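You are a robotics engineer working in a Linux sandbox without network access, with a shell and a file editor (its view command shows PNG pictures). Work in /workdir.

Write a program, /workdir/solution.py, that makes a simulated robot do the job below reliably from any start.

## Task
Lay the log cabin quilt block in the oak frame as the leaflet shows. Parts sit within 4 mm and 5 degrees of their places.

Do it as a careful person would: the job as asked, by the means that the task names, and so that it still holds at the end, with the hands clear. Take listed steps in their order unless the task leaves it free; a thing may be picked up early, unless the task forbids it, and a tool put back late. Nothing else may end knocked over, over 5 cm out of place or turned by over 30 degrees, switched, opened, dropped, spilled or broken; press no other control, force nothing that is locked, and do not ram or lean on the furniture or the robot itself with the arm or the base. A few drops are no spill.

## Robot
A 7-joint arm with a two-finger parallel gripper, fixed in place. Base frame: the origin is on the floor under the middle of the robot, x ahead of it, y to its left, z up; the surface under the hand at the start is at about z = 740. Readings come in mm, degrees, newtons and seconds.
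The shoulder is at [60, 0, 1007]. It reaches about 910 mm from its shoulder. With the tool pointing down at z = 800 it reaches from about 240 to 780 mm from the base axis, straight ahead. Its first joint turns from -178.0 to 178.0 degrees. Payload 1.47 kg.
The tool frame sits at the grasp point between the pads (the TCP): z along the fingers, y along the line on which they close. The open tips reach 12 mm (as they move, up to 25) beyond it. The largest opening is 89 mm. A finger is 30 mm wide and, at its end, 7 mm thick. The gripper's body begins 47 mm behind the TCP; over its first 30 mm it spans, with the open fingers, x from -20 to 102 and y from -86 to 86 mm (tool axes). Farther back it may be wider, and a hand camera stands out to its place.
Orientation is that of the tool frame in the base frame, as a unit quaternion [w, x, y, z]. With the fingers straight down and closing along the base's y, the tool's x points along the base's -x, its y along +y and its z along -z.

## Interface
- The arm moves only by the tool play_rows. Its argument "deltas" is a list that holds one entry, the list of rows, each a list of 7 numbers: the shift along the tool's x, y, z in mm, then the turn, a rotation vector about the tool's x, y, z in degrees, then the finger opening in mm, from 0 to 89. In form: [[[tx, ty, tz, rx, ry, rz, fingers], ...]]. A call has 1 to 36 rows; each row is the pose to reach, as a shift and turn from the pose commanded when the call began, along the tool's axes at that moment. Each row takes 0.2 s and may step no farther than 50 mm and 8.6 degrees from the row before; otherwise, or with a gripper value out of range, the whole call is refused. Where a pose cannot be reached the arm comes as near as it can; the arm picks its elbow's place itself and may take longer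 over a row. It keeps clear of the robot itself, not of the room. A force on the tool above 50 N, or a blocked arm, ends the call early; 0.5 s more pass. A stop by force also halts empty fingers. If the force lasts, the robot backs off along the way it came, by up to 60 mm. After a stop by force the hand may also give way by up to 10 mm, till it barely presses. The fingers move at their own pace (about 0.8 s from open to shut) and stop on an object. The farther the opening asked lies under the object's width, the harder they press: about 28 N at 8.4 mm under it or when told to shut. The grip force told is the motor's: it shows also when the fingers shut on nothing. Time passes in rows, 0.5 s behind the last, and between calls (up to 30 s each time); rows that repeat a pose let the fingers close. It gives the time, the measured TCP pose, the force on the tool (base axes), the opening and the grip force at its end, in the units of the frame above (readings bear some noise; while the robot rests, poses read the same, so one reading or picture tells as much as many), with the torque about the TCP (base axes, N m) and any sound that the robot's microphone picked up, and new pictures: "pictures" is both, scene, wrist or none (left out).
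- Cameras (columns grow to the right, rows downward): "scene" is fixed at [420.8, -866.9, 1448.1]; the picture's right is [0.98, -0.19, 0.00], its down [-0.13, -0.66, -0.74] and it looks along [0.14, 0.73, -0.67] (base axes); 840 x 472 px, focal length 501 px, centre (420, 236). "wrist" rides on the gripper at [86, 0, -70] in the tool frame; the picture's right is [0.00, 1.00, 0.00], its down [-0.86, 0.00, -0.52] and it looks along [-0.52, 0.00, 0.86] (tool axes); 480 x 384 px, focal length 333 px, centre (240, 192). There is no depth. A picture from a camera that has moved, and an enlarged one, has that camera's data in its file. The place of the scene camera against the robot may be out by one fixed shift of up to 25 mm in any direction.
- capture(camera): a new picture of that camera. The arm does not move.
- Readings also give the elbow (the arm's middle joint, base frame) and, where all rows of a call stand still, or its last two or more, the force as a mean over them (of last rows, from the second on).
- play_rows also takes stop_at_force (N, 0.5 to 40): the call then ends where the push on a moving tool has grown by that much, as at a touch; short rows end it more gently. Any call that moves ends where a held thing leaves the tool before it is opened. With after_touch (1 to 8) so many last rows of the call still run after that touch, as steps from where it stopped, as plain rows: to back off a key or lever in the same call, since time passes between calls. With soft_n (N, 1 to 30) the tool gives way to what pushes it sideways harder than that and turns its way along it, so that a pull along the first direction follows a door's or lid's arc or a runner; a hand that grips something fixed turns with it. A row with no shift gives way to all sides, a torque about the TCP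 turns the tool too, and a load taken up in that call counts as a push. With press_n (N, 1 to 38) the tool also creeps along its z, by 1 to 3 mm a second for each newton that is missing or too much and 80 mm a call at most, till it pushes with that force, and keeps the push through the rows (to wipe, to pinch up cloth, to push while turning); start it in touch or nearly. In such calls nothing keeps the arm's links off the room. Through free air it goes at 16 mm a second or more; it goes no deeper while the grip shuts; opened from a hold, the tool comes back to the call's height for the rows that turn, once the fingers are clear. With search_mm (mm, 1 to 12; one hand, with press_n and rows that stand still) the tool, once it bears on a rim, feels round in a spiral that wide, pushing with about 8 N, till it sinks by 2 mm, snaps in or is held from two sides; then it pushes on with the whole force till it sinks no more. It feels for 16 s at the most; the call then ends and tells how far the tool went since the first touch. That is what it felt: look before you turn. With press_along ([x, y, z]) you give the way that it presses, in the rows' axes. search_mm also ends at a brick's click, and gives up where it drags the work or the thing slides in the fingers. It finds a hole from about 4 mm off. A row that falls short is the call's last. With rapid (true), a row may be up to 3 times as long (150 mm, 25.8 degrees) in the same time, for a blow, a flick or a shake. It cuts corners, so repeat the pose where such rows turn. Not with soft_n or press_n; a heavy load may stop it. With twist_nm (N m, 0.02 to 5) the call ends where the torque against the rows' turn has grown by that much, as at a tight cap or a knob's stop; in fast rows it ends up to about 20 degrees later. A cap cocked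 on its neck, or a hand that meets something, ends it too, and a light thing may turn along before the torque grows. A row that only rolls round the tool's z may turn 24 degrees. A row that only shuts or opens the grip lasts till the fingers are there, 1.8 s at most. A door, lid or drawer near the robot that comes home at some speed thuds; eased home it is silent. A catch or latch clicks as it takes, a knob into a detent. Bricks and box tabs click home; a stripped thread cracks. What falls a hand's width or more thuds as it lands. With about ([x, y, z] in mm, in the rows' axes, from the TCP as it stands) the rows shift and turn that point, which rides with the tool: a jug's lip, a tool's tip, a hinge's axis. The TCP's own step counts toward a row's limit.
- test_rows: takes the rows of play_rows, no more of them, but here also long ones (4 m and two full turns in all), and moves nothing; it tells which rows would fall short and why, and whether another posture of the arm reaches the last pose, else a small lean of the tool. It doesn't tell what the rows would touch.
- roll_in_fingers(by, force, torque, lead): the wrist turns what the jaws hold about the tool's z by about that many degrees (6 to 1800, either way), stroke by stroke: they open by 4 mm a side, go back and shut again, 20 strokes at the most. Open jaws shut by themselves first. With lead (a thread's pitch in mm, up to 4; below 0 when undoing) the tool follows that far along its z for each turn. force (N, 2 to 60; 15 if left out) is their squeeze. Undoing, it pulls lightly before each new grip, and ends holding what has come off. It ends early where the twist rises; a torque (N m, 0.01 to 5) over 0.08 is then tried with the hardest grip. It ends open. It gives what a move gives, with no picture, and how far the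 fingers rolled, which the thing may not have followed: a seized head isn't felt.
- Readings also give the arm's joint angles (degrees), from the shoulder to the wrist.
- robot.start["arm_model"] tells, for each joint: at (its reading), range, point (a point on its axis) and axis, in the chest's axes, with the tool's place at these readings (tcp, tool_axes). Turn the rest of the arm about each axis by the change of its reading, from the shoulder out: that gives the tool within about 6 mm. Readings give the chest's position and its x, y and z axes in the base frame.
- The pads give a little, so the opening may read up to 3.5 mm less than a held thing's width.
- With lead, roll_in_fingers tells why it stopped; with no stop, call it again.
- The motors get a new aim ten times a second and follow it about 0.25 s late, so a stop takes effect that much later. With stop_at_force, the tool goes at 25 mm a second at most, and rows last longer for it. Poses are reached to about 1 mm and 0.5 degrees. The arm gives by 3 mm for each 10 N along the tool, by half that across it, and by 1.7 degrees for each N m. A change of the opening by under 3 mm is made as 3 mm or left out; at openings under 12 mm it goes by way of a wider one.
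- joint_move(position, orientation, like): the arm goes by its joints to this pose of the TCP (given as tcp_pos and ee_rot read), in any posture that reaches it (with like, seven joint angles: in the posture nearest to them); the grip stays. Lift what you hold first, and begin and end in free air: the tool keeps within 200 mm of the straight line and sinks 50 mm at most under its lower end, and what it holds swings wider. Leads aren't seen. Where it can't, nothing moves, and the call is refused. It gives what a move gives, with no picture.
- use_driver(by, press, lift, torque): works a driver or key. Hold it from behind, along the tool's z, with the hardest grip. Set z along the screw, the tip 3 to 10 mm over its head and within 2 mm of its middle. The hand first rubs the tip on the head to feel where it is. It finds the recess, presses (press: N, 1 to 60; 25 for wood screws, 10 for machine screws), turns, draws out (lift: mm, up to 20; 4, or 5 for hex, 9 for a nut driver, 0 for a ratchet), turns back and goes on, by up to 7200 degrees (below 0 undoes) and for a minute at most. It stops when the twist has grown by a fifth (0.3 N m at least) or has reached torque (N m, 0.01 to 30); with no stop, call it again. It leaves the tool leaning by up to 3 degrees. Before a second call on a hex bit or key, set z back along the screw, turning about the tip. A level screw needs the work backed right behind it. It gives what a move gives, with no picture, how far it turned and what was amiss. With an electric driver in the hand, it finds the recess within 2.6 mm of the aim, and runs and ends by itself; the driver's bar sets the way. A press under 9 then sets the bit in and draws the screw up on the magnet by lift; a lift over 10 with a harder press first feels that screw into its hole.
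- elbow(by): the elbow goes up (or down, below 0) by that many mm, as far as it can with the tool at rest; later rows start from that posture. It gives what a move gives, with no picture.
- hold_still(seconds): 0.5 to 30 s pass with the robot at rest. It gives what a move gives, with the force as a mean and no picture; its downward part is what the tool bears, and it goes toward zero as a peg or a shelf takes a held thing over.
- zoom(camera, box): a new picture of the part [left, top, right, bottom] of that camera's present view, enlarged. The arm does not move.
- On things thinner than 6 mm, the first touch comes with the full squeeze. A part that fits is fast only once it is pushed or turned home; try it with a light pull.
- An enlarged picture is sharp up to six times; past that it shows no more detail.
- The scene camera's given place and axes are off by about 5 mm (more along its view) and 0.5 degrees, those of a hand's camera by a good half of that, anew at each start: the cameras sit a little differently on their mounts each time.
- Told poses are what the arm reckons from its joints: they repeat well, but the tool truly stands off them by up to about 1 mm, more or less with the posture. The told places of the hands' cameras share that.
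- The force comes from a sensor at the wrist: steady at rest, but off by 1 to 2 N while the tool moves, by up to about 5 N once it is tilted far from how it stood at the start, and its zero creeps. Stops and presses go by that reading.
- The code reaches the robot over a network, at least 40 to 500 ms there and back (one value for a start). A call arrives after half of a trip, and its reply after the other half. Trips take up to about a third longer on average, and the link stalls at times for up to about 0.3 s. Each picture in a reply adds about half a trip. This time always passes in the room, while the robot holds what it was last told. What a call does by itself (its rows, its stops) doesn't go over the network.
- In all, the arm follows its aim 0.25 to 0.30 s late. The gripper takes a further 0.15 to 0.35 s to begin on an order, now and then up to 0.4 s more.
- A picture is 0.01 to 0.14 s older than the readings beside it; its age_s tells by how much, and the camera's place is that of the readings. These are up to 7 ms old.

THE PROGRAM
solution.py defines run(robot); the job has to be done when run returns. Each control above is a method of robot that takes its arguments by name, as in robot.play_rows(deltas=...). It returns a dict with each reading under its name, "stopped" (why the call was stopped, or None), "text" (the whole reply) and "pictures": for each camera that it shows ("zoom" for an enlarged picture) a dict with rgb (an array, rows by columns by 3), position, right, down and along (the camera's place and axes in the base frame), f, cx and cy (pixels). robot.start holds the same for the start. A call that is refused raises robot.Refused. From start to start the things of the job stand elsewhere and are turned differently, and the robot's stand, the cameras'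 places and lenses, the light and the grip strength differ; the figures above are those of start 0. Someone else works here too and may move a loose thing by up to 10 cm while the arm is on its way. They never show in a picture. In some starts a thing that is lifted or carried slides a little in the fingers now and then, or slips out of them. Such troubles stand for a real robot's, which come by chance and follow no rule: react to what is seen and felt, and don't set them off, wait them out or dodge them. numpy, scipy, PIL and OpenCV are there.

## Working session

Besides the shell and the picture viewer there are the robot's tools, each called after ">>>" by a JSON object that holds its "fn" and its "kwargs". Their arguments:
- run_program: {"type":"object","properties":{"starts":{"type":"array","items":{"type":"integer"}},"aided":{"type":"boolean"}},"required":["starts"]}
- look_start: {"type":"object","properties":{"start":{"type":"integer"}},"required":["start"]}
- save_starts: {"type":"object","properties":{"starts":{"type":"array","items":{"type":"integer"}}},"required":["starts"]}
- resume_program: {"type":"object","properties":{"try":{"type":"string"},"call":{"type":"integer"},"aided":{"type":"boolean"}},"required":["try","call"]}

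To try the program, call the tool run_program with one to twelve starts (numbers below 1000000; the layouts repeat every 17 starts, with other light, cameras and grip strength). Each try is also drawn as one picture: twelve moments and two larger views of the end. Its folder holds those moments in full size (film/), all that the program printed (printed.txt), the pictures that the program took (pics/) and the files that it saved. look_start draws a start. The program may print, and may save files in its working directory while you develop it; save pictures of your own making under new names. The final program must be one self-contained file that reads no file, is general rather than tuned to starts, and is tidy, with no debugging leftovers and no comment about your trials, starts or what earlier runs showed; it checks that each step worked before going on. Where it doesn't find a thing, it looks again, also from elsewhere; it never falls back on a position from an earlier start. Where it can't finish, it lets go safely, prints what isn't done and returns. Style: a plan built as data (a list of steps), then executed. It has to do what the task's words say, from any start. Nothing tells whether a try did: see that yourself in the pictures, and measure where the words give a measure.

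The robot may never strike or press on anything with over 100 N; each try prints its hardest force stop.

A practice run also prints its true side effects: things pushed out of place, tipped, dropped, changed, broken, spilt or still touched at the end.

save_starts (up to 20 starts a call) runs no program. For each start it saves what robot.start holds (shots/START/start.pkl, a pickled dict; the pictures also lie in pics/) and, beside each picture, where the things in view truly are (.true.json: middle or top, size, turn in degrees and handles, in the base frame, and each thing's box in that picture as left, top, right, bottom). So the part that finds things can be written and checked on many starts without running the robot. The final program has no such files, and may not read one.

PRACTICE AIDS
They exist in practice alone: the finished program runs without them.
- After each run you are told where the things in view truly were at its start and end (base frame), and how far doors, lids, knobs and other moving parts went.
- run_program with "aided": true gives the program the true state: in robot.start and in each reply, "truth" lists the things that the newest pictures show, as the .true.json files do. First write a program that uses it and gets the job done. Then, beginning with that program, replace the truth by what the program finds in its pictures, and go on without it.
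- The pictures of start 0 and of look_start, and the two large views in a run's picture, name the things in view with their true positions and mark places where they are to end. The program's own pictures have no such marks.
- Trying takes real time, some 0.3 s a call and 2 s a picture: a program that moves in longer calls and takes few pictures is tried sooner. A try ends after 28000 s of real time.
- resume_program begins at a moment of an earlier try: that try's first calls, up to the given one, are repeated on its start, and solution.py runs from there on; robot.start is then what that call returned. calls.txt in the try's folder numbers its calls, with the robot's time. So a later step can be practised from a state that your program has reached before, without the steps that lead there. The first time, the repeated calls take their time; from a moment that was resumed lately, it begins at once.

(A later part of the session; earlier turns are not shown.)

```bash
cd /workdir && cat src/c_arm.py && cat dev/build.sh dev/hook.py dev/lg.py
```

```text
# ---------------------------------------------------------------- moving

SHOULDER = np.array([60.0, 0.0, 1007.0])
ARM_SPAN = 648.8        # shoulder to wrist, stretched
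WRIST_OFFSET = 76.0
WRIST_TO_TCP = 247.0
OPEN = 89.0
TIP_THICK = 6.3         # a finger's thickness over its last 8 mm
CAMERA = np.array([86.0, 0.0, -70.0])
CAMERA_TILT = 31.0      # with this tilt of the tool the camera looks straight down

# A stretch of a move; what is None stays as it is.  step is in mm a row.
Leg = namedtuple("Leg", "position axes grip step", defaults=(None, None, None, 40.0))
PAUSE = Leg()


class Setback(Exception):
    """An attempt failed; it can be made again after a new look."""


class Stuck(Exception):
    """The job cannot go on."""


def outward(point):
    return heading(point - SHOULDER)


def spare_reach(position, axes):
    to_shoulder = SHOULDER - (position - WRIST_TO_TCP * axes[:, 2])
    along = to_shoulder @ axes[:, 2]
    across = math.sqrt(max(to_shoulder @ to_shoulder - along ** 2, 0))
    return ARM_SPAN - math.hypot(across - WRIST_OFFSET, along)


def hand_points(opening):
    """Points on the outside of the fingers and of the hand, in the tool's axes."""
    half, tip = opening / 2, tip_reach(opening)
    across, body = np.linspace(-15, 15, 5), max(55, half + 42)
    one_side = np.vstack([
        grid(across, half + np.array([0, TIP_THICK]), [tip]),
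        grid(across, half + np.array([0, 13]), [tip - 8, tip - 20]),
        grid((-18, 18), [half + 28], [tip - 42]),
        grid((-20, 30), (20, body), (-47, -77)),
        grid((70, 102), (0, 25, 50), (-47, -77)),
        grid((-50, 20, 110), (0, 60), (-110, -160)),
    ])
    return np.vstack([one_side, one_side * [1, -1, 1]])


def between(start, end, share):
    """The pose that share of the way from start to end; the hand turns by way of straight ahead."""
    a, b = tool_angles(start[1]), tool_angles(end[1])
    return start[0] + share * (end[0] - start[0]), tool_axes(*(a + share * (b - a)))


class Arm:
    """Moves to poses in the base frame and keeps the last readings."""

    def __init__(self, robot):
        self.robot = robot
        self.grip = OPEN
        self.note(robot.start)

    def note(self, reply):
        self.reply = reply
        self.tcp, self.axes = tool_pose(reply)
        self.width = reply["grip_width"]
        self.force = np.array(reply["contact_force"], float)
        self.stopped = reply.get("stopped")

    def move(self, *legs, picture=False, **options):
        """Runs the legs in a row.  Gives True if they ran to their end."""
        pose, grip, poses = (self.tcp, self.axes), self.grip, []
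        for leg in legs + (PAUSE,) * picture:
            goal = (pose[0] if leg.position is None else leg.position, pose[1] if leg.axes is None else leg.axes)
            grip = grip if leg.grip is None else leg.grip
            swing = np.linalg.norm(tool_angles(goal[1]) - tool_angles(pose[1]))
            count = max(1, math.ceil(np.linalg.norm(goal[0] - pose[0]) / leg.step),
                        math.ceil(swing / min(7.0, leg.step)))
            poses += [(*between(pose, goal, k / count), grip) for k in range(1, count + 1)]
            pose = goal
        while poses:
            rows = []
            while poses and len(rows) < 36 and not (rows and np.linalg.norm(rows[-1][3:6]) > 160):
                position, axes, self.grip = poses.pop(0)
                rotation = Rotation.from_matrix(self.axes.T @ axes).as_rotvec(degrees=True)
                rows.append([float(v) for v in (*(position - self.tcp) @ self.axes, *rotation, self.grip)])
            wanted = "wrist" if picture and not poses else "none"
            self.note(self.robot.play_rows(deltas=[rows], pictures=wanted, **options))
            if self.stopped:
                return False
        return True

    def feel(self, *legs, force):
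        """Runs the legs till something is touched.  Gives True if it was."""
        return not self.move(*legs, stop_at_force=force)

    def swing_to(self, position, axes):
        """A move by the joints, into the usual posture with the elbow up."""
        x, y, z, w = Rotation.from_matrix(axes).as_quat()
        base = outward(position)
        self.note(self.robot.joint_move(
            position=[float(v) for v in position], orientation=[float(v) for v in (w, x, y, z)],
            like=[base, -10, 0, 110, 0, 90, float(base - tool_angles(axes)[0])]))

    def pose_for(self, held, box):
        """The tool pose that brings a part, held thus in the tool's axes, to box."""
        axes = box.axes @ held.axes.T
        return box.centre - axes @ held.centre, axes


#!/bin/bash
cd /workdir; cat src/a_head.py src/b_vision.py src/c_arm.py src/d_job.py > dev/clean.py
if [ "$1" = clean ]; then cp dev/clean.py solution.py; else cat dev/clean.py dev/hook.py $1 > solution.py; fi
python3 -m pyflakes dev/clean.py 2>/dev/null; python3 -c "exec(open('solution.py').read())" && wc -l dev/clean.py


# ======== development hook
import pickle as _pk, sys as _sys, traceback as _tb, time as _time
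_LOG=[]; _EV=[]; _TRUE={}
class _Proxy:
    def __init__(s,r):
        s._r=r; s.Refused=r.Refused; s.start=r.start; s._keep('start',{},r.start)
    def _keep(s,name,kw,r):
        f=_sys._getframe(2); st=[]
        while f:
            if f.f_code.co_name in Job.__dict__: st.append(f.f_code.co_name)
            f=f.f_back
        d={k:v for k,v in r.items() if k not in('arm_model',)}
        d['pictures']={k:{**p,'rgb':cv2.imencode('.png',np.asarray(p['rgb'],'u1'))[1]} for k,p in (r.get('pictures') or {}).items()}
        d['call']=(name,kw); d['stack']=st[::-1]; _LOG.append(d)
        for t in r.get('truth') or []: _TRUE[t['name']]=t
    def __getattr__(s,name):
        def f(**kw):
            r=getattr(s._r,name)(**kw); s._keep(name,kw,r); return r
        return f
_print=print
def print(*a): _print('[%d t=%.0f]'%(len(_LOG)-1,_LOG[-1].get('time_s',0)),*a)
_run=run
def run(robot):
    try: _run(_Proxy(robot))
    except Exception: _print(_tb.format_exc())
    finally: _pk.dump(_LOG,open('log.pkl','wb'))
import pickle,sys,glob
exec(open('/workdir/dev/clean.py').read())
from PIL import Image
def load(name):
    L=pickle.load(open(glob.glob('/workdir/runs/%s/log.pkl'%name)[0],'rb'))
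    for l in L:
        for p in l['pictures'].values(): p['rgb']=cv2.imdecode(p['rgb'],1)
    return L
def show(L,a,b,part=None):
    for i in range(a,min(b,len(L))):
        l=L[i]; p,R=tool_pose(l); n,kw=l['call']; st=l.get('stopped') or ''
        t=[t for t in l.get('truth') or [] if part and t['name'].startswith(part)] if l['pictures'] else []
        print(i,'/'.join(l['stack'][-2:])[-22:],len(kw['deltas'][0]) if 'deltas' in kw else n,'P'*bool(l['pictures']),*p,*tool_angles(R).round(1),'F',*l['contact_force'],'w',l['grip_width'],'TOUCH' if 'as much' in st else st[:70],*([*t[0]['centre'],t[0]['yaw'],t[0]['tilt']] if t else []))
def montage(ims,n=3,fn='/tmp/a.png'):
    ims=list(ims); ims+= [ims[0]*0]*(-len(ims)%n)
    Image.fromarray(np.vstack([np.hstack(ims[k:k+n]) for k in range(0,len(ims),n)])).save(fn)
def draw(v,boxes,sc=1.0):
    im=cv2.resize(v.image.astype('u1'),None,fx=sc,fy=sc,interpolation=cv2.INTER_CUBIC)
    im=(255*(im/255)**0.7).astype('u1')
    for b,col in boxes:
        P=(v.project(b.corners())+.5)*sc-.5
        for i in range(8):
            for j in (1,2,4):
                if i&j==0: cv2.line(im,tuple((P[i]*16).astype(int).tolist()),tuple((P[i|j]*16).astype(int).tolist()),col,1,cv2.LINE_AA,4)
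    return im
class Done(BaseException): pass
class Fake:
    class Refused(Exception): pass
    def __init__(s,L,upto=None): s.L=L; s.i=0; s.start=L[0]; s.upto=upto or len(L)-1
    def __getattr__(s,n):
        def f(**kw):
            s.i+=1
            if s.i>s.upto: raise Done()
            return s.L[s.i]
        return f
def setup(L):
    """job after find_things, replayed"""
    r=Fake(L); j=Job(r); j.find_things(); return j
def view(j,l):
    v=View(l,j.mount); v.classify(j.table_chroma); return v
if __name__=='__main__':
    show(load(sys.argv[1]),int(sys.argv[2]),int(sys.argv[3]),sys.argv[4] if len(sys.argv)>4 else None)
```

```bash
cd /workdir && sed -n 1,330p src/d_job.py
```

```text
# ---------------------------------------------------------------- the job

GRIP_DEPTH = 12.0       # how far the tips go down the sides of a strip
LAST_GRIP_DEPTH = 7.5   # the last part has no room for fingers beside it
IN_VIEW = 68.0          # a held strip's end shows in the picture up to this far from the TCP
STAND_OFF = 19.5        # strips are set down this far from their wall, for the fingers
SHORT_OF_WALL = 3.5

Grip = namedtuple("Grip", "cost position axes opening direct")


class Job:
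    def __init__(self, robot):
        self.arm = Arm(robot)
        self.mount = np.zeros(6)
        self.table_chroma = None
        self.table = NOMINAL_TABLE
        self.table_outline = None
        self.middle = None          # of the frame, at the height of its floor
        self.yaw = None             # of the frame's top
        self.leaflet = None
        self.loose = {}             # part: where it was last seen
        self.laid = []
        self.held = None            # the part in the fingers, as a box in the tool's axes
        self.pushed_to = None       # where the fingers last felt the inner face of a laid strip

    # ------------------------------------------------------------ the room

    def place(self, part):
        along = self.yaw + part.side + 90
        along = min((wrap(along), wrap(along + 180)), key=lambda a: abs(wrap(a - outward(self.middle))))
        centre = self.middle + part.x * unit(self.yaw) + part.y * unit(self.yaw + 90) + THICK / 2 * UP
        return Box.flat(part_size(part), centre, along)

    def wall_height(self, direction):
        """Over the floor, of the wall of the free space that lies in this direction."""
        lined = any(abs(wrap(self.yaw + p.side - direction)) < 45 for p in self.laid)
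        return THICK if lined else RIM - FLOOR

    def frame_boxes(self):
        foot, width = at_height(self.middle, self.table), FRAME_OUTER - FRAME_INNER
        boxes = [Box.flat([2 * FRAME_OUTER, 2 * FRAME_OUTER, FLOOR], foot + FLOOR / 2 * UP, self.yaw),
                 Box.flat([36, 30, RIM], foot + RING_AT * unit(self.yaw) + RIM / 2 * UP, self.yaw)]
        for side in self.yaw + np.array([TOP, RIGHT, BOTTOM, LEFT]):
            rim = foot + (FRAME_INNER + width / 2) * unit(side) + RIM / 2 * UP
            boxes.append(Box.flat([width, 2 * FRAME_OUTER, RIM], rim, side))
            for end in (-1, 1):
                block = foot + 118 * unit(side) + end * 98 * unit(side + 90) + 7 * UP
                boxes.append(Box.flat([16, 58, 14], block, side))
        return boxes

    def obstacles(self, but=None):
        boxes = [box for part, box in self.loose.items() if part != but]
        boxes += [self.place(p) for p in self.laid if p != but] + self.frame_boxes()
        return boxes + [self.leaflet] * (self.leaflet is not None)

    def room_by_leaflet(self, position, axes, opening=OPEN):
        if self.leaflet is None:
            return np.inf
        points = hand_points(opening)
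        if self.held is not None:
            points = np.vstack([points, self.held.corners()])
        return self.leaflet.distance(position + points @ axes.T).min()

    def route(self, position, axes, opening):
        """Legs to the pose that keep off the leaflet and off the arm's own base."""
        start, goal = (self.arm.tcp, self.arm.axes), (position, axes)
        wanted = min(20, self.room_by_leaflet(*start, opening) - 1, self.room_by_leaflet(*goal, opening) - 1)
        height = max(start[0][2], position[2])
        for back in (0, 50, 100, 160):
            stops = [start] + [(at_height(p - back * unit(outward(p)), height), a) for p, a in (start, goal)] + [goal]
            if all(self.room_by_leaflet(*between(a, b, share), opening) >= wanted
                   for a, b in zip(stops, stops[1:]) for share in np.linspace(0, 1, 12)):
                break
        return [Leg(*stop, step=30 if self.held else 42) for stop in stops[1:]]

    def travel(self, position, axes, grip=None, picture=False):
        """Goes to the pose at the greater of the two heights."""
        opening = self.arm.width if self.held else OPEN
        legs = self.route(position, axes, opening)
        legs[1:] = [leg._replace(grip=grip) for leg in legs[1:]]
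        done = self.arm.move(*legs, picture=picture)
        self.check_hold()
        if not done:
            raise Setback(f"the arm did not get there ({self.arm.stopped})")
        return self.view() if picture else None

    def check_hold(self):
        if self.held is not None and abs(self.arm.width - self.held.size[1]) > 3.5:
            if self.arm.width < 8:
                self.held = None
            raise Setback("the part is not in the fingers as it should be")

    # ------------------------------------------------------------ looking

    def view(self):
        if "wrist" not in (self.arm.reply.get("pictures") or {}):
            self.arm.move(picture=True)
        view = View(self.arm.reply, self.mount)
        if self.table_chroma is not None:
            view.classify(self.table_chroma)
        return view

    def look(self, target, distance, yaw=None, slant=0.0):
        """A view of the target from that far above it, or from slant degrees further out."""
        axes = tool_axes(outward(target) if yaw is None else yaw, CAMERA_TILT - slant)
        sight = axes @ unit(90 + CAMERA_TILT)[[0, 2, 1]]
        position = target - distance * sight - axes @ CAMERA
        for _ in range(40):
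            if spare_reach(position, axes) > 10 and self.room_by_leaflet(position, axes) > 20:
                break
            position = position - 10 * unit(outward(position))
        return self.travel(position, axes, OPEN, picture=True)

    def survey_spots(self, wide=False):
        spots = [(665, -100), (665, -390), (665, 200)]
        if wide:
            spots = [(x, y) for x, ys in ((480, (380, 130, -130, -380, -600)), (760, (-560, -280, 0, 280))) for y in ys]
        return [np.array([x, y, self.table]) for x, y in spots]

    def sightings(self, view, colour):
        """What lies about in this colour: (blob, part or None, box, score) for each patch."""
        hidden = [self.place(p) for p in self.laid] + [self.leaflet] * (self.leaflet is not None)
        hidden = [Box(b.size + 3, b.centre, b.axes) for b in hidden]
        found = []
        for blob in find_blobs(view, colour, 250, hidden):
            fits = [(*flat_part(blob, p, self.table), p) for p in PARTS if p.colour == colour and p not in self.laid]
            if fits:
                box, score, part = max(fits, key=lambda fit: fit[1])
                found.append((blob, part if score > 0.3 else None, box, score))
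        return found

    def update(self, views):
        """Notes the loose parts that the views show lying flat on the table; gives their scores."""
        best = {}
        for view, colour in itertools.product(views, {p.colour for p in PARTS if p not in self.laid}):
            for _, part, box, score in self.sightings(view, colour):
                if part is not None and score > best.get(part, 0):
                    best[part], self.loose[part] = score, box
        return best

    def survey(self, wide=False):
        views = [self.look(spot, 490, 0 if not wide else None) for spot in self.survey_spots(wide)]
        self.leaflet = find_leaflet(views, self.middle, self.table) or self.leaflet
        return views, self.update(views)

    # ------------------------------------------------------------ getting ready

    def find_things(self):
        """Finds the frame, the leaflet and the parts, and learns how the camera sits."""
        first = self.survey_spots()[0]
        self.arm.swing_to(first + [-35, 0, 390], tool_axes(0, CAMERA_TILT))
        views = []
        for wide in (False, True):
            views += [self.look(spot, 490, 0 if not wide else None) for spot in self.survey_spots(wide)]
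            self.table_chroma = np.median(np.concatenate([v.chroma[v.clear] for v in views[:3]]), 0)
            for view in views:
                view.classify(self.table_chroma)
            (_, middle, yaw), view = max(((find_frame(v), v) for v in views), key=lambda f: f[0][0])
            middle, yaw, _, share = fit_frame([view], middle, yaw, self.mount, False, (6, 3))
            if share > 0.7:
                break
        else:
            raise Stuck("the frame was not found")
        self.middle, self.yaw = middle - (RIM - FLOOR) * UP, yaw
        self.leaflet = find_leaflet(views, self.middle, self.table)
        self.measure_frame(view)
        for view in views:
            view.remount(self.mount)
        self.leaflet = find_leaflet(views, self.middle, self.table)
        self.table_outline = table_outline(views, self.table)
        self.update(views)

    def measure_frame(self, overview):
        arm, ahead = self.arm, outward(self.middle)
        ahead += wrap(self.yaw - ahead, 90)
        close = [self.travel(self.middle + 10 * unit(yaw) + 178 * UP, tool_axes(yaw, 8), picture=True)
                 for yaw in ahead + np.array([90, 0, -90])]
        above = self.look(self.middle, 290, ahead)
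        self.travel(self.middle + 55 * UP, tool_axes(ahead), grip=0)
        if not arm.feel(Leg(self.middle, step=2), force=3):
            raise Stuck("the frame's floor was not felt")
        self.middle[2] = arm.tcp[2] - tip_reach(0)
        self.table = self.middle[2] - FLOOR
        arm.move(Leg(arm.tcp + 60 * UP, step=20))
        rim = self.middle + (RIM - FLOOR) * UP
        rim, yaw, self.mount, share = fit_frame([overview, above] + close, rim, self.yaw, self.mount, True,
                                                (12, 7, 4, 2.5, 2))
        self.middle = at_height(rim, self.middle[2])
        self.yaw, margin = ring_side(above, rim, yaw)
        if share < 0.7 or margin < 1.3:
            raise Stuck("the frame could not be measured")

    # ------------------------------------------------------------ picking up

    def locate(self, part):
        """Where the part lies now."""
        for search in ("where last seen", "all over", "further afield"):
            if search != "where last seen":
                views, seen = self.survey(wide=search == "further afield")
                hints = [box.centre for view in views for _, match, box, score in self.sightings(view, part.colour)
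                         if match in (part, None)]
            else:
                hints = [self.loose[part].centre] if part in self.loose else []
            tried = []
            while hints:
                hint = hints.pop(0)
                if any(np.linalg.norm(hint - t) < 40 for t in tried) or len(tried) > 5:
                    continue
                tried.append(hint)
                view = self.look(at_height(hint, self.table + THICK), 250)
                if self.update([view]).get(part, 0) > 0.8:
                    return self.loose[part]
                for blob, match, box, _ in self.sightings(view, part.colour):
                    if match in (part, None):
                        found = self.study(part, box.centre)
                        if found is not None:
                            self.loose[part] = found
                            return found
        raise Stuck(f"the {part.name} was not found")

    def study(self, part, spot):
        """Fits the part, lying in any way near the spot, to views from three sides."""
        spot = at_height(spot, self.table + THICK)
        side = unit(outward(spot) + 90)
        views = [self.look(spot + 60 * k * side, 240, slant=-10 * abs(k) + 10) for k in (-1, 0, 1)]
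        blobs = [box for _, match, box, _ in self.sightings(views[1], part.colour) if match in (part, None)]
        if not blobs:
            return None
        rough = min(blobs, key=lambda b: np.linalg.norm(b.centre - spot))
        fits = []
        for roll in (0, 90):
            guess = Box(part_size(part), rough.centre + 12 * UP, rough.axes @ turn([roll, 0, 0]))
            guess = cover_box(views, guess, part.colour, (25, 22, 22, 45, 35, 35))
            fits.append(fit_box(views, guess, part.colour, (3, 3, 3, 10, 4, 4), (6, 4, 3)))
        box, score = max(fits, key=lambda fit: fit[1])
        return upright(box) if score > 0.5 else None

    def choose_grip(self, part, box):
        """The best way to take the part; a direct grip is one that can lay it."""
        length, width, height = box.size
        near = [b for b in self.obstacles(but=part) if b.distance(box.centre) < length / 2 + 140]
        last = part == PARTS[-1]
        least, most = max(0, length / 2 - IN_VIEW), max(0, length / 2 - 22)
        turns = (0, 90, 180, 270) if abs(length - width) < 1 else (0, 180)
        options = [(tilt and 12 + 0.15 * tilt, quarter, along, tilt, skew, spare)
                   for quarter in turns for along in {least, *np.arange(-length / 2 + 8, length / 2 - 7, 6.0)}
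                   for tilt in range(0, 56, 9) for skew in (0, -15, 15, -30, 30) for spare in (14, 8)]
        ranked = []
        for cost, quarter, along, tilt, skew, spare in options:
            direct = not tilt and not skew and least <= along <= max(least, most) and height == THICK
            cost += (0.04 * (along - least) if direct else 12 + 0.04 * abs(along)) + 0.4 * abs(skew) + (14 - spare) / 2
            ranked.append((cost, direct, quarter, along, tilt, skew, spare))
        best = None
        for cost, direct, quarter, along, tilt, skew, spare in sorted(ranked):
            if best is not None and cost >= best.cost:
                break
            local = turn([0, 0, quarter + skew]) @ FLIP @ turn([0, tilt, 0])
            axes = box.axes @ local
            opening = min(OPEN, (width + 30 * abs(unit(skew)[1])) / unit(skew)[0] + spare)
            tip = tip_reach(width)
            depth = LAST_GRIP_DEPTH if last and direct else height - (THICK - GRIP_DEPTH)
            offset = turn([0, 0, quarter]) @ [along, 0, 0] - local @ [-0.2 * tilt, 0, tip - 6]
            offset[2] = height / 2 - depth - (local @ [-15, 0, tip])[2]
            position = box.point(offset)
            if abs(wrap(tool_angles(axes)[0] - outward(position))) > 105 or spare_reach(position, axes) < 5:
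                continue
            points = position + hand_points(opening) @ axes.T
            room = min([b.distance(points).min() + (2 if b.size[2] == FLOOR else -8 * (b is self.leaflet))
                        for b in near] + [points[:, 2].min() - self.table + 2])
            cost += 4 * max(0, 4.5 - room)
            if room > 0.5 and (best is None or cost < best.cost):
                best = Grip(cost, position, axes, opening, direct)
        return best

    def pick(self, part, box):
        """Takes the part and lifts it.  Gives True if it can be laid from this grip."""
        arm = self.arm
        grip = self.choose_grip(part, box)
        if grip is None:
            raise Stuck(f"there is no way to grip the {part.name}")
        view = self.travel(grip.position + 62 * UP, grip.axes, grip=max(grip.opening, 70), picture=True)
        flat = box.lean < 1 and abs(box.centre[2] - THICK / 2 - self.table) < 1
        seen, score = fit_box([view], box, part.colour, (2, 2, 0, 0, 0, 2) if flat else (2, 2, 1, 2, 1, 2), (6, 4, 3))
        if score < 0.3:
            raise Setback("the part is not where it was")
        position = grip.position + seen.centre - box.centre
        self.loose[part] = seen
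        arm.move(Leg(position + 26 * UP, grip.axes, grip.opening, 20), PAUSE, Leg(grip=grip.opening))
        if arm.feel(Leg(position, grip.axes, step=4), force=4) and arm.tcp[2] > position[2] + 2:
            raise Setback("the fingers met something on the way down")
        arm.move(Leg(grip=0), PAUSE)
        if abs(arm.width - seen.size[1]) > 2.5:
            arm.move(Leg(grip=grip.opening))
            raise Setback("the fingers did not close on the part")
        self.held = squared(seen.seen_from(arm.tcp, arm.axes))
        rise = max(self.carry_height() - seen.corners()[:, 2].min(), 20)
        arm.move(Leg(arm.tcp + rise * UP, step=12), picture=True)
        self.check_hold()
        self.measure_hold(part)
        return grip.direct

    def carry_height(self):
        return self.middle[2] + THICK + 14

    def measure_hold(self, part):
        """Corrects how the part sits in the fingers by the last picture."""
        view, arm = self.view(), self.arm
        expected = self.held.carried_to(arm.tcp, arm.axes)
        box, score = fit_box([view], expected, part.colour, (2, 0.7, 1, 0.3, 1, 0.5), (6, 4, 3))
        if score < 0.75:
            guess = cover_box([view], expected, part.colour, (25, 0, 12, 0, 25, 0))
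            box, score = max((box, score), fit_box([view], guess, part.colour, (3, 0.7, 4, 0.3, 4, 0.5), (6, 4, 3)),
                             key=lambda fit: fit[1])
        if score > 0.3:
            self.held = squared(box.seen_from(arm.tcp, arm.axes))
        self.loose[part] = self.held.carried_to(arm.tcp, arm.axes)
        return score

    def carry(self, part, box, picture=True):
        """Brings the held part to the box, which is in free air."""
        self.loose[part] = box
        self.travel(*self.arm.pose_for(self.held, box), picture=picture)
        if picture:
            self.measure_hold(part)

    # ------------------------------------------------------------ setting aside

    def free_spots(self, part):
        """Clear places on the table, best first, from which the part can be gripped for laying."""
```

```bash
cd /workdir && sed -n 330,800p src/d_job.py
```

```text
        """Clear places on the table, best first, from which the part can be gripped for laying."""
        size, spots = self.held.size, []
        obstacles = self.obstacles(but=part)
        area = grid(np.linspace(-1, 1, 13) * (size[0] / 2 + 8), np.linspace(-1, 1, 5) * (size[1] / 2 + 18), [0])
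        for radius, bearing, skew in itertools.product(range(350, 641, 20), range(-60, 61, 4), (0, -35, 35, -70, 70)):
            box = Box.flat(size, at_height(SHOULDER + radius * unit(bearing), self.table + size[2] / 2), bearing + skew)
            cost = np.linalg.norm(box.centre - self.arm.tcp) + np.linalg.norm(box.centre - self.middle) + 2 * abs(skew)
            spots.append((cost, box))
        for _, box in sorted(spots, key=lambda spot: spot[0]):
            points = box.point(area)
            if (all(b.distance(points).min() > 10 for b in obstacles)
                    and all(cv2.pointPolygonTest(self.table_outline, (float(x), float(y)), True) > 5
                            for x, y, _ in box.corners()[::2])):
                yield box

    def set_aside(self, part):
        """Puts the held part down on a clear bit of the table, to be taken anew."""
        arm, refused = self.arm, []
        for spot in self.free_spots(part):
            if any(np.linalg.norm(spot.centre - c) < 50 for c in refused):
                continue
            position, axes = arm.pose_for(self.held, spot)
            if spare_reach(position, axes) < 10:
                continue
            self.carry(part, spot.moved([0, 0, self.carry_height() - self.table, 0, 0, 0]))
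            position, axes = arm.pose_for(self.held, spot)
            if not arm.feel(Leg(position + 9 * UP, axes, step=5), force=3):
                arm.feel(Leg(position - 6 * UP, axes, step=1.5), force=2.5)
            self.check_hold()
            if arm.tcp[2] < position[2] + 9:
                self.loose[part] = spot
                self.let_go(10)
                return
            arm.move(Leg(arm.tcp + 35 * UP, step=12))
            refused.append(spot.centre)
        raise Stuck(f"there is no room to put the {part.name} down")

    def let_go(self, spare, rise=45):
        opening, self.held = self.arm.width + spare, None
        self.arm.move(Leg(grip=opening))
        self.arm.move(Leg(self.arm.tcp + rise * UP, step=12))

    # ------------------------------------------------------------ laying

    def set_down_place(self, part):
        place = self.place(part)
        if part != PARTS[-1]:
            return Box(place.size, place.centre - STAND_OFF * unit(self.yaw + part.side), place.axes)
        if self.pushed_to is not None:
            wall = place.local(self.pushed_to)[1]
            place = place.moved([0, wall - math.copysign(part.width / 2 + 0.5, wall), 0, 0, 0, 0])
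        return place

    def fits_for_laying(self, part):
        """Whether the hold leaves the fingers inside the part's length and clear of the floor."""
        tips = self.held.local(grid((-15, 15), [0], [tip_reach(part.width)]))
        return (np.abs(tips[:, 0]).max() < part.length / 2 - 0.5 and tips[:, 2].min() > 1.5 - THICK / 2
                and tips[:, 2].max() < THICK / 2 - 4 and self.held.centre[0] + part.length / 2 < IN_VIEW + 9)

    def insert(self, part):
        """Lowers the held part into the frame: its front end first, till that touches the wall."""
        arm, spot = self.arm, self.set_down_place(part)
        ahead, half = spot.axes[:, 0], part.length / 2
        front, back = self.wall_height(spot.yaw), self.wall_height(spot.yaw + 180)
        self.carry(part, spot.moved([-min(10, half / 4), 0, self.carry_height() - self.middle[2], 0, 0, 0]))
        if not self.fits_for_laying(part):
            raise Setback("the part has slid too far in the fingers")

        dip = 4.0 if front < THICK or half < 25 else 5.0
        pitch = math.degrees(math.asin(max(0, (back + 3 + half / 30 - front + dip) / part.length)))
        nose = np.array([half, 0, dip - THICK / 2])
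        slanted = spot.axes @ turn([0, pitch, 0])
        wall = spot.point([half + 0.5, 0, front - THICK / 2])

        def pose(point, axes):
            return arm.pose_for(self.held, Box(spot.size, point - axes @ nose, axes))

        entry = wall - SHORT_OF_WALL * ahead
        arm.move(Leg(*pose(entry + (dip + 6) * UP, slanted), step=8), PAUSE)
        self.check_hold()
        if arm.feel(Leg(*pose(entry, slanted), step=2), force=2):
            raise Setback("the part met something over its place")
        if not arm.feel(Leg(arm.tcp + (SHORT_OF_WALL + 4.5) * ahead, step=0.6), force=2):
            raise Setback("the part's end did not find the wall")
        self.check_hold()
        wall = self.held.carried_to(arm.tcp, arm.axes).point(nose) - 0.4 * ahead
        level = pose(wall, spot.axes)
        seat = at_height(level[0], arm.pose_for(self.held, spot)[0][2])
        lowest = seat[2] - 4
        if part == PARTS[-1]:
            tips = (seat + grid((-15, 15), [0], [tip_reach(part.width)]) @ level[1].T)[:, 2].min()
            seat[2] = lowest = seat[2] + self.middle[2] + THICK + 1.5 - tips
        # Rubbing on a wall stops the hand as well, so it goes on for as long as it gains depth.
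        for _ in range(4):
            height = arm.tcp[2]
            legs = [Leg(*level, step=1.0)] * int(height > level[0][2] + 0.5)
            touched = arm.feel(*legs, Leg(at_height(seat, lowest), level[1], step=1.2), force=3.5)
            self.check_hold()
            if not touched or arm.tcp[2] < seat[2] + 2.5 or arm.tcp[2] > height - 1.5:
                break
        if arm.tcp[2] > seat[2] + 2.5:
            raise Setback("the part did not go down into its place")
        self.measure_hold(part)
        ends = self.held.carried_to(arm.tcp, arm.axes).point(grid((-half, half), [0], [-THICK / 2]))
        if ends[:, 2].max() > self.middle[2] + (THICK - 2 if part == PARTS[-1] else 6):
            raise Setback("an end of the part stands on a wall")
        self.let_go(8 if part == PARTS[-1] else 5, 22)

    def push_home(self, part, box):
        """Pushes a strip that lies in the frame against its wall, with the shut finger tips."""
        arm, place, out = self.arm, self.place(part), unit(self.yaw + part.side)
        axes = tool_axes(place.yaw)
        home = at_height(place.centre - (part.width / 2 + TIP_THICK) * out, self.middle[2] + THICK - 6 + tip_reach(0))
        start = home + ((box.centre - place.centre) @ out - 4) * out
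        self.travel(start + 14 * UP, axes, grip=0)
        arm.move(Leg(grip=0))
        if arm.feel(Leg(start, axes, step=3), force=3):
            raise Setback("the fingers met something behind the strip")
        arm.feel(Leg(home - 3 * out, step=3), Leg(home + 9 * out, step=0.9), force=4)
        self.pushed_to = arm.tcp + TIP_THICK * out
        short = (home - arm.tcp) @ out
        arm.move(Leg(arm.tcp - 6 * out, step=3), PAUSE, PAUSE, Leg(arm.tcp - 6 * out + 25 * UP, step=12))
        if abs(short) > 3:
            raise Setback(f"the strip stopped {short:.0f} mm short of its wall")

    def press_home(self, part):
        """Presses the last part down till it is level with the others."""
        arm, place = self.arm, self.place(part)
        home = place.centre + (THICK / 2 + tip_reach(0)) * UP
        self.travel(home + 18 * UP, tool_axes(place.yaw), grip=0)
        arm.move(Leg(grip=0))
        arm.feel(Leg(home - 4 * UP, step=1.5), force=5)
        proud = arm.tcp[2] - home[2]
        arm.move(Leg(home + 30 * UP, step=12))
        if abs(proud) > 2:
            raise Setback(f"the part stands {proud:.0f} mm proud")

    def lies_in_place(self, part, views):
        place = self.place(part)
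        box, score = fit_box(views, place, part.colour, (1.5, 1.5, 1.5, 1, 1.5, 1.5), (5, 3, 2))
        off = np.linalg.norm(box.corners() - place.corners(), axis=1).max()
        return score > 0.6 and off < 3.8

    def attempt(self, part):
        if self.held is None and not self.pick(part, self.locate(part)):
            self.set_aside(part)
            return False
        self.insert(part)
        self.loose[part] = self.set_down_place(part)
        if part == PARTS[-1]:
            self.press_home(part)
        else:
            self.push_home(part, self.loose[part])
        if not self.lies_in_place(part, [self.look(self.place(part).centre, 220, slant=15)]):
            raise Setback("the part is not seen in its place")
        return True

    def recover(self, part):
        """After a setback: up out of the way, with nothing in the hand."""
        arm = self.arm
        if self.held is not None and arm.width < 8:
            self.held = None
        clear = self.carry_height() + 32
        arm.move(Leg(at_height(arm.tcp, max(arm.tcp[2], clear)), step=10), picture=self.held is not None)
        if self.held is not None:
            self.measure_hold(part)
            self.set_aside(part)

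    def lay(self, part):
        failed = False
        for _ in range(12):
            try:
                if failed:
                    self.recover(part)
                failed = False
                if self.attempt(part):
                    self.laid.append(part)
                    self.loose.pop(part, None)
                    return
            except Setback as setback:
                print(f"{part.name}: {setback}; trying again")
                failed = True
        raise Stuck(f"the {part.name} could not be laid")

    def check_block(self):
        views = [self.look(self.middle + THICK * UP, 280, slant=slant) for slant in (18, 0)]
        wrong = [p.name for p in PARTS if not self.lies_in_place(p, views)]
        if wrong:
            raise Stuck("not seen in place: " + ", ".join(wrong))


def run(robot):
    job = Job(robot)
    plan = [("find the frame and the parts", job.find_things, ())]
    plan += [(f"lay the {part.name}", job.lay, (part,)) for part in PARTS]
    plan += [("check the block", job.check_block, ())]
    for done, (_, step, arguments) in enumerate(plan):
        try:
            step(*arguments)
        except (Stuck, Setback, robot.Refused) as trouble:
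            print(f"Stopped: {trouble}. Not done: " + "; ".join(title for title, _, _ in plan[done:]))
            return
    print("The block is laid.")
```

View /workdir/start0/pics/000_scene.png

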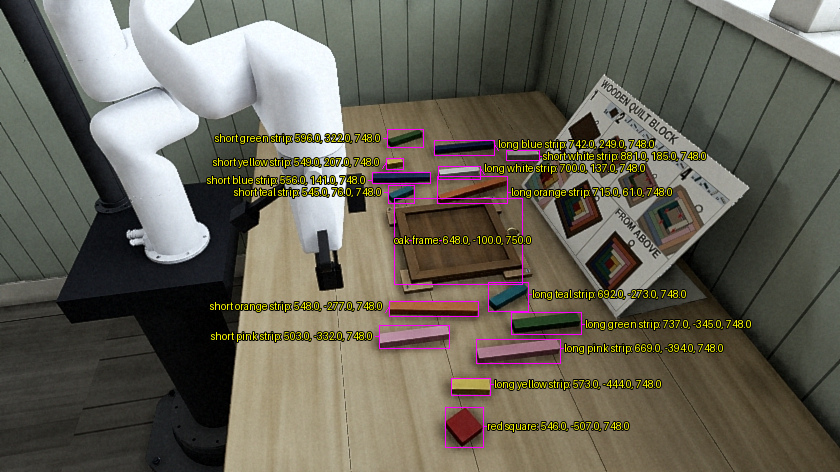

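```bash
cd /workdir && ls runs runs/010_start0 && cat runs/010_start0/printed.txt | head -40; cat dev/te.py dev/mkih.py dev/ih.py; nproc
```

```text
runs:
002_start0
003_start0
003_start1
003_start10
003_start11
003_start2
003_start3
003_start4
003_start5
003_start6
003_start7
003_start8
003_start9
004_start0
005_start0
006_start1
006_start10
006_start13
006_start15
006_start16
006_start2
006_start3
006_start4
006_start6
006_start7
006_start8
006_start9
007_start0
008_start0
008_start1
008_start2
008_start3
009_start3
010_start0
010_start4
010_start5
010_start6
010_start7
010_start8

runs/010_start0:
calls.txt
film
film.png
log.pkl
pics
printed.txt
solution.py
[75 t=179] long blue strip: the part did not go down into its place; trying again
[209 t=469] short green strip: the fingers did not close on the part; trying again
[314 t=696] short teal strip: an end of the part stands on a wall; trying again
[332 t=735] short teal strip: an end of the part stands on a wall; trying again
[351 t=775] short teal strip: an end of the part stands on a wall; trying again
[369 t=813] short teal strip: an end of the part stands on a wall; trying again
[387 t=852] short teal strip: an end of the part stands on a wall; trying again
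[405 t=891] short teal strip: an end of the part stands on a wall; trying again
[423 t=929] short teal strip: an end of the part stands on a wall; trying again
[441 t=968] short teal strip: an end of the part stands on a wall; trying again
[459 t=1007] short teal strip: an end of the part stands on a wall; trying again
[477 t=1045] short teal strip: an end of the part stands on a wall; trying again
[495 t=1084] short teal strip: an end of the part stands on a wall; trying again
[513 t=1122] short teal strip: an end of the part stands on a wall; trying again
[513 t=1122] Stopped: the short teal strip could not be laid. Not done: lay the short teal strip; lay the long yellow strip; lay the short yellow strip; lay the red square; check the block
exec(open('/workdir/dev/lg.py').read().split("if __name__")[0])
D=pickle.load(open('/workdir/dev/ih.pkl','rb'))
for d in D:
    d['v']=View(d['l'],d['mount']); d['v'].classify(d['ref']); d['pose']=tool_pose(d['l']); d['h']=Box(*d['prior']); d['p']=PARTS[d['part']]
    d['kind']=d['l']['stack'][-1]
def err(d,box):
    h=d['h']; g=squared(box.seen_from(*d['pose'])); L=h.size[0]/2
    e=[h.local(g.point([s*L,0,0])) for s in(1,-1)]
    return [e[0][0]-L,e[0][2],e[1][2]]
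def report(E,tag):
    E=np.array(E); print(tag,len(E),'med',np.median(E,0).round(2),'sd',E.std(0).round(2),'p97',np.percentile(abs(E),97,0).round(1))
if __name__=='__main__':
  for PLAY in(0,.15,.25):
    for fr in ((2,.7,1,.3,1,.5),(3,.7,4,.3,4,.5)):
        R=[(d,*fit_box([d['v']],d['h'].carried_to(*d['pose']),d['p'].colour,fr,(4,3,2))) for d in D]
        for k in('pick','travel','view'): report([err(d,b)+[s] for d,b,s in R if d['kind']==k],'%s %s %s'%(PLAY,fr[2],k))
  for d,b,s in R:
      e=err(d,b)
      if max(np.abs(e))>3.5 and d['kind']!='view': print(d['name'],d['i'],d['p'].name,d['kind'],np.round(e,1),round(s,2),d['h'].centre.round())
import sys
exec(open('/workdir/dev/ih.py').read().split("if __name__=='__main__':\n  for name")[0])
D=[]
for name in sys.argv[1:]:
    L=load(name); j=setup(L); seen={}
    for part,i0,t0,idx in held_sets(L):
        seen[part]=seen.get(part,0)+1
        if t0['tilt'] or seen[part]>2: continue
        p0,R0=tool_pose(L[i0]); prior=Box.flat(part_size(part),t0['centre'],t0['yaw']).seen_from(p0,R0)
        if abs(prior.centre[1])>4: continue
        prior=squared(prior)
        for i in idx[:3]:
            t=[t for t in L[i]['truth'] if t['name']==part.name]
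            if not t: continue
            p,R=tool_pose(L[i]); c=(np.array(t[0]['centre'])-p)@R
            l={k:L[i][k] for k in('tcp_pos','ee_rot','grip_width','pictures','stack')}
            D.append(dict(name=name,i=i,part=PARTS.index(part),prior=(prior.size,prior.centre,prior.axes),now=c,l=l,mount=j.mount,ref=j.table_chroma))
pickle.dump(D,open('/workdir/dev/ih.pkl','wb')); print(len(D))
import sys
exec(open('/workdir/dev/lg.py').read().split("if __name__")[0])
def held_sets(L):
    """yield (part, idx of closing call, truth before, [idx of held pictures])"""
    T={}; cur=None
    for i,l in enumerate(L):
        w=l['grip_width']; holding=12<w<43 and l['finger_force']>15
        if holding and cur is None:
            p,R=tool_pose(l)
            def d(n):
                t=T[n]; return Box.flat(t['size'],t['centre'],t['yaw']).distance(p+R[:,2]*20)
            n=min((n for n in T if n not in('leaflet','oak frame')),key=d)
            cur=([q for q in PARTS if q.name==n][0],i,T[n],[])
        if cur and not holding: yield cur; cur=None
        if cur and l['pictures']: cur[3].append(i)
        for t in l.get('truth') or []: T[t['name']]=t
if __name__=='__main__':
  for name in sys.argv[1:]:
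    L=load(name); print(name)
    for part,i0,t0,idx in held_sets(L):
        p0,R0=tool_pose(L[i0]); c0=(np.array(t0['centre'])-p0)@R0; out=[]; big=False
        for i in idx:
            t=[t for t in L[i]['truth'] if t['name']==part.name]
            if not t: continue
            p,R=tool_pose(L[i]); c=(np.array(t[0]['centre'])-p)@R-c0
            dt=t[0]['tilt']-abs(tool_angles(R)[1]-tool_angles(R0)[1])
            out.append('%d:(%.0f %.0f %.0f)'%(i,c[0],c[2],dt)); big|=abs(c[[0,2]]).max()>1.8 or abs(dt)>1.6
        if big: print('  ',part.name,c0.round(0),*out[:6])
2
```

```bash
cd /workdir && time python3 dev/ih.py 008_start0 008_start1 008_start2 008_start3 010_start0 010_start4 010_start5 010_start6 010_start7 010_start8 2>&1 | cut -c1-200; python3 dev/lg.py 010_start0 60 78 "long blue"; python3 dev/lg.py 010_start0 297 316 "short teal"
```

```text
008_start0
008_start1
   long blue strip [-13.   0.  21.] 59:(-1 0 -0) 60:(-1 1 2) 65:(-1 1 1)
008_start2
008_start3
010_start0
010_start4
010_start5
010_start6
   long green strip [45. 25. 21.] 159:(11 -1 1) 160:(11 -1 -0)
   short teal strip [-1. -1. 21.] 310:(1 1 0) 311:(-0 0 0) 316:(0 -0 -0) 317:(-0 3 -0) 318:(0 3 -0)
   short teal strip [-0. -1. 21.] 382:(0 0 -0) 383:(0 3 -0) 388:(-0 3 0) 389:(0 3 0) 390:(1 2 0)
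   short teal strip [ 0. -0. 21.] 454:(-1 0 0) 455:(-0 2 0) 460:(-1 2 0) 461:(-1 1 -0) 462:(-1 2 -0)
010_start7
   long blue strip [-53.  -0.  21.] 90:(0 1 5) 92:(-0 1 4) 97:(0 0 2) 98:(0 -1 1) 99:(0 -0 0) 103:(1 -0 0)
   long blue strip [-6. -0. 17.] 117:(-0 -0 89) 118:(-0 0 90)
   long blue strip [-12.   0.  18.] 131:(-0 -1 90) 132:(-0 0 90)
   long blue strip [-0.  1. 16.] 145:(-1 0 90) 146:(-0 1 90)
   long blue strip [-1.  0. 17.] 159:(0 0 90) 160:(0 0 90)
   long blue strip [-1.  0. 18.] 173:(0 1 90) 174:(0 -0 90)
   long blue strip [-2.  1. 18.] 187:(1 -0 90) 188:(1 -0 90)
   long blue strip [-1. -1. 18.] 201:(-1 1 90) 202:(-1 0 89)
   long blue strip [-2. -1. 17.] 215:(-1 -1 90) 216:(-1 1 90)
010_start8
   short orange strip [66. -1. 20.] 63:(-1 0 4) 64:(-0 -1 -3)
60 attempt/set_aside 7  469.4 209.8 779.8 63.2 0.8 -0.1 F 0.0 -0.1 -0.3 w 19.5 
61 attempt/set_aside 11  469.7 210.0 769.2 63.2 0.7 -0.0 F -0.1 -0.4 0.0 w 19.5 TOUCH
62 set_aside/let_go 1  469.7 210.0 769.2 63.2 0.7 -0.0 F -0.1 -0.4 0.0 w 29.7 
63 set_aside/let_go 4  469.6 210.1 814.8 63.2 0.8 -0.1 F -0.2 -0.3 -0.3 w 29.7 
64 look/travel 12 P 441.7 203.2 901.5 28.0 30.7 -0.2 F -2.3 0.6 0.2 w 88.8  475.0 220.0 748.0 63.0 0
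65 pick/travel 11 P 480.7 231.9 830.4 62.8 0.1 0.1 F 0.0 -0.1 0.0 w 70.0  475.0 220.0 748.0 63.0 0
66 attempt/pick 4  480.5 231.6 795.4 62.8 0.1 0.1 F 0.1 -0.3 -0.1 w 34.0 
67 attempt/pick 7  481.2 233.1 768.4 62.8 0.1 0.1 F 0.1 -0.3 0.0 w 34.0 
68 attempt/pick 2  481.1 232.8 768.6 63.3 -0.1 0.1 F -0.2 -0.3 0.2 w 19.5 
69 attempt/pick 5 P 481.1 232.6 810.7 63.3 -0.1 0.1 F 0.2 -0.1 -0.4 w 19.5  475.0 220.0 790.0 63.0 0
70 carry/travel 25 P 567.6 -92.8 811.5 -90.5 1.1 0.3 F 0.1 -0.6 -0.2 w 19.5  568.0 -79.0 791.0 -91.0 1
71 attempt/insert 3  570.2 -102.5 806.4 -90.4 -0.8 -0.2 F 0.1 -0.4 -0.5 w 19.5 
72 attempt/insert 6  569.2 -102.1 796.2 -90.2 -0.4 -0.1 F 0.0 -0.3 -0.3 w 19.5 
73 attempt/insert 14  569.5 -107.1 796.3 -90.2 -0.3 -0.0 F 0.1 0.0 0.2 w 19.5 TOUCH
74 attempt/insert 16  569.4 -105.4 793.9 -90.2 0.4 -0.2 F 0.0 0.5 0.1 w 19.5 TOUCH
75 attempt/insert 13  569.3 -105.6 793.9 -90.2 0.4 -0.2 F -0.2 0.4 0.1 w 19.5 TOUCH
76 lay/recover 3 P 568.6 -106.7 814.2 -90.2 0.4 -0.1 F 0.1 0.0 -0.3 w 19.5  569.0 -93.0 794.0 -90.0 1
77 carry/travel 7 P 464.4 -161.6 813.5 -90.2 0.3 0.0 F 0.1 -0.3 -0.3 w 19.5  464.0 -148.0 793.0 -90.0 1
297 push_home/travel 3  629.7 -89.9 799.8 -89.8 0.1 0.2 F -0.2 -0.5 -0.3 w 0.0 
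298 attempt/push_home 1  629.7 -89.9 799.8 -89.8 0.1 0.2 F -0.2 -0.6 -0.1 w 0.0 
299 attempt/push_home 5  630.0 -89.3 786.5 -90.4 -0.6 -0.1 F -0.3 -0.4 -0.3 w 0.0 
300 attempt/push_home 21  604.2 -89.0 786.7 -90.4 -0.4 0.1 F 1.1 -0.5 -0.7 w 0.0 TOUCH
301 attempt/push_home 8  610.1 -89.3 810.9 -90.4 -0.4 0.1 F 0.0 -0.4 -0.4 w 0.0 
302 look/travel 16 P 583.5 -87.9 881.2 -9.7 16.0 -0.1 F -1.1 -0.2 0.4 w 88.8  545.0 76.0 748.0 25.0 0
303 look/travel 8 P 507.4 70.6 901.1 8.9 30.6 -0.1 F -2.3 0.1 0.6 w 88.8  545.0 76.0 748.0 25.0 0
304 pick/travel 9 P 545.2 77.1 831.3 24.8 0.4 0.0 F 0.1 -0.5 -0.1 w 69.6  545.0 76.0 748.0 25.0 0
305 attempt/pick 4  544.2 77.2 794.7 24.4 -0.2 0.0 F 0.0 -0.5 0.1 w 33.7 
306 attempt/pick 7  545.8 76.7 768.8 24.4 0.2 -0.3 F -0.3 -0.5 -0.2 w 33.7 
307 attempt/pick 2  545.6 76.6 768.7 24.4 0.2 -0.3 F -0.1 -0.3 -0.2 w 19.5 
308 attempt/pick 5 P 545.4 76.4 811.1 24.4 0.1 -0.2 F 0.1 -0.4 -0.4 w 19.5  545.0 76.0 790.0 24.0 0
309 carry/travel 9 P 624.6 -79.4 812.4 -0.0 1.1 0.2 F -0.2 -0.3 -0.6 w 19.5  624.0 -79.0 792.0 0.0 1
310 attempt/insert 3  633.1 -78.5 808.6 -0.3 -7.5 -0.0 F 0.3 -0.3 -0.7 w 19.5 
311 attempt/insert 6  633.0 -78.5 797.4 -0.3 -7.5 -0.0 F 0.5 -0.4 -0.4 w 19.5 
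312 attempt/insert 14  634.9 -79.0 797.5 -0.3 -7.5 -0.0 F -0.2 -0.6 -0.6 w 19.5 TOUCH
313 attempt/insert 22  630.4 -78.8 781.3 -0.1 1.3 -0.2 F -0.2 -0.4 0.6 w 19.5 TOUCH
314 measure_hold/view 1 P 630.4 -78.8 781.3 -0.1 1.3 -0.2 F -0.2 -0.5 0.1 w 19.5  630.0 -79.0 761.0 0.0 1
315 lay/recover 5 P 630.1 -79.0 814.2 -0.1 1.3 -0.2 F 0.0 -0.3 -0.5 w 19.5  630.0 -79.0 794.0 0.0 1
real	0m4.927s
user	0m4.216s
sys	0m0.556s
```

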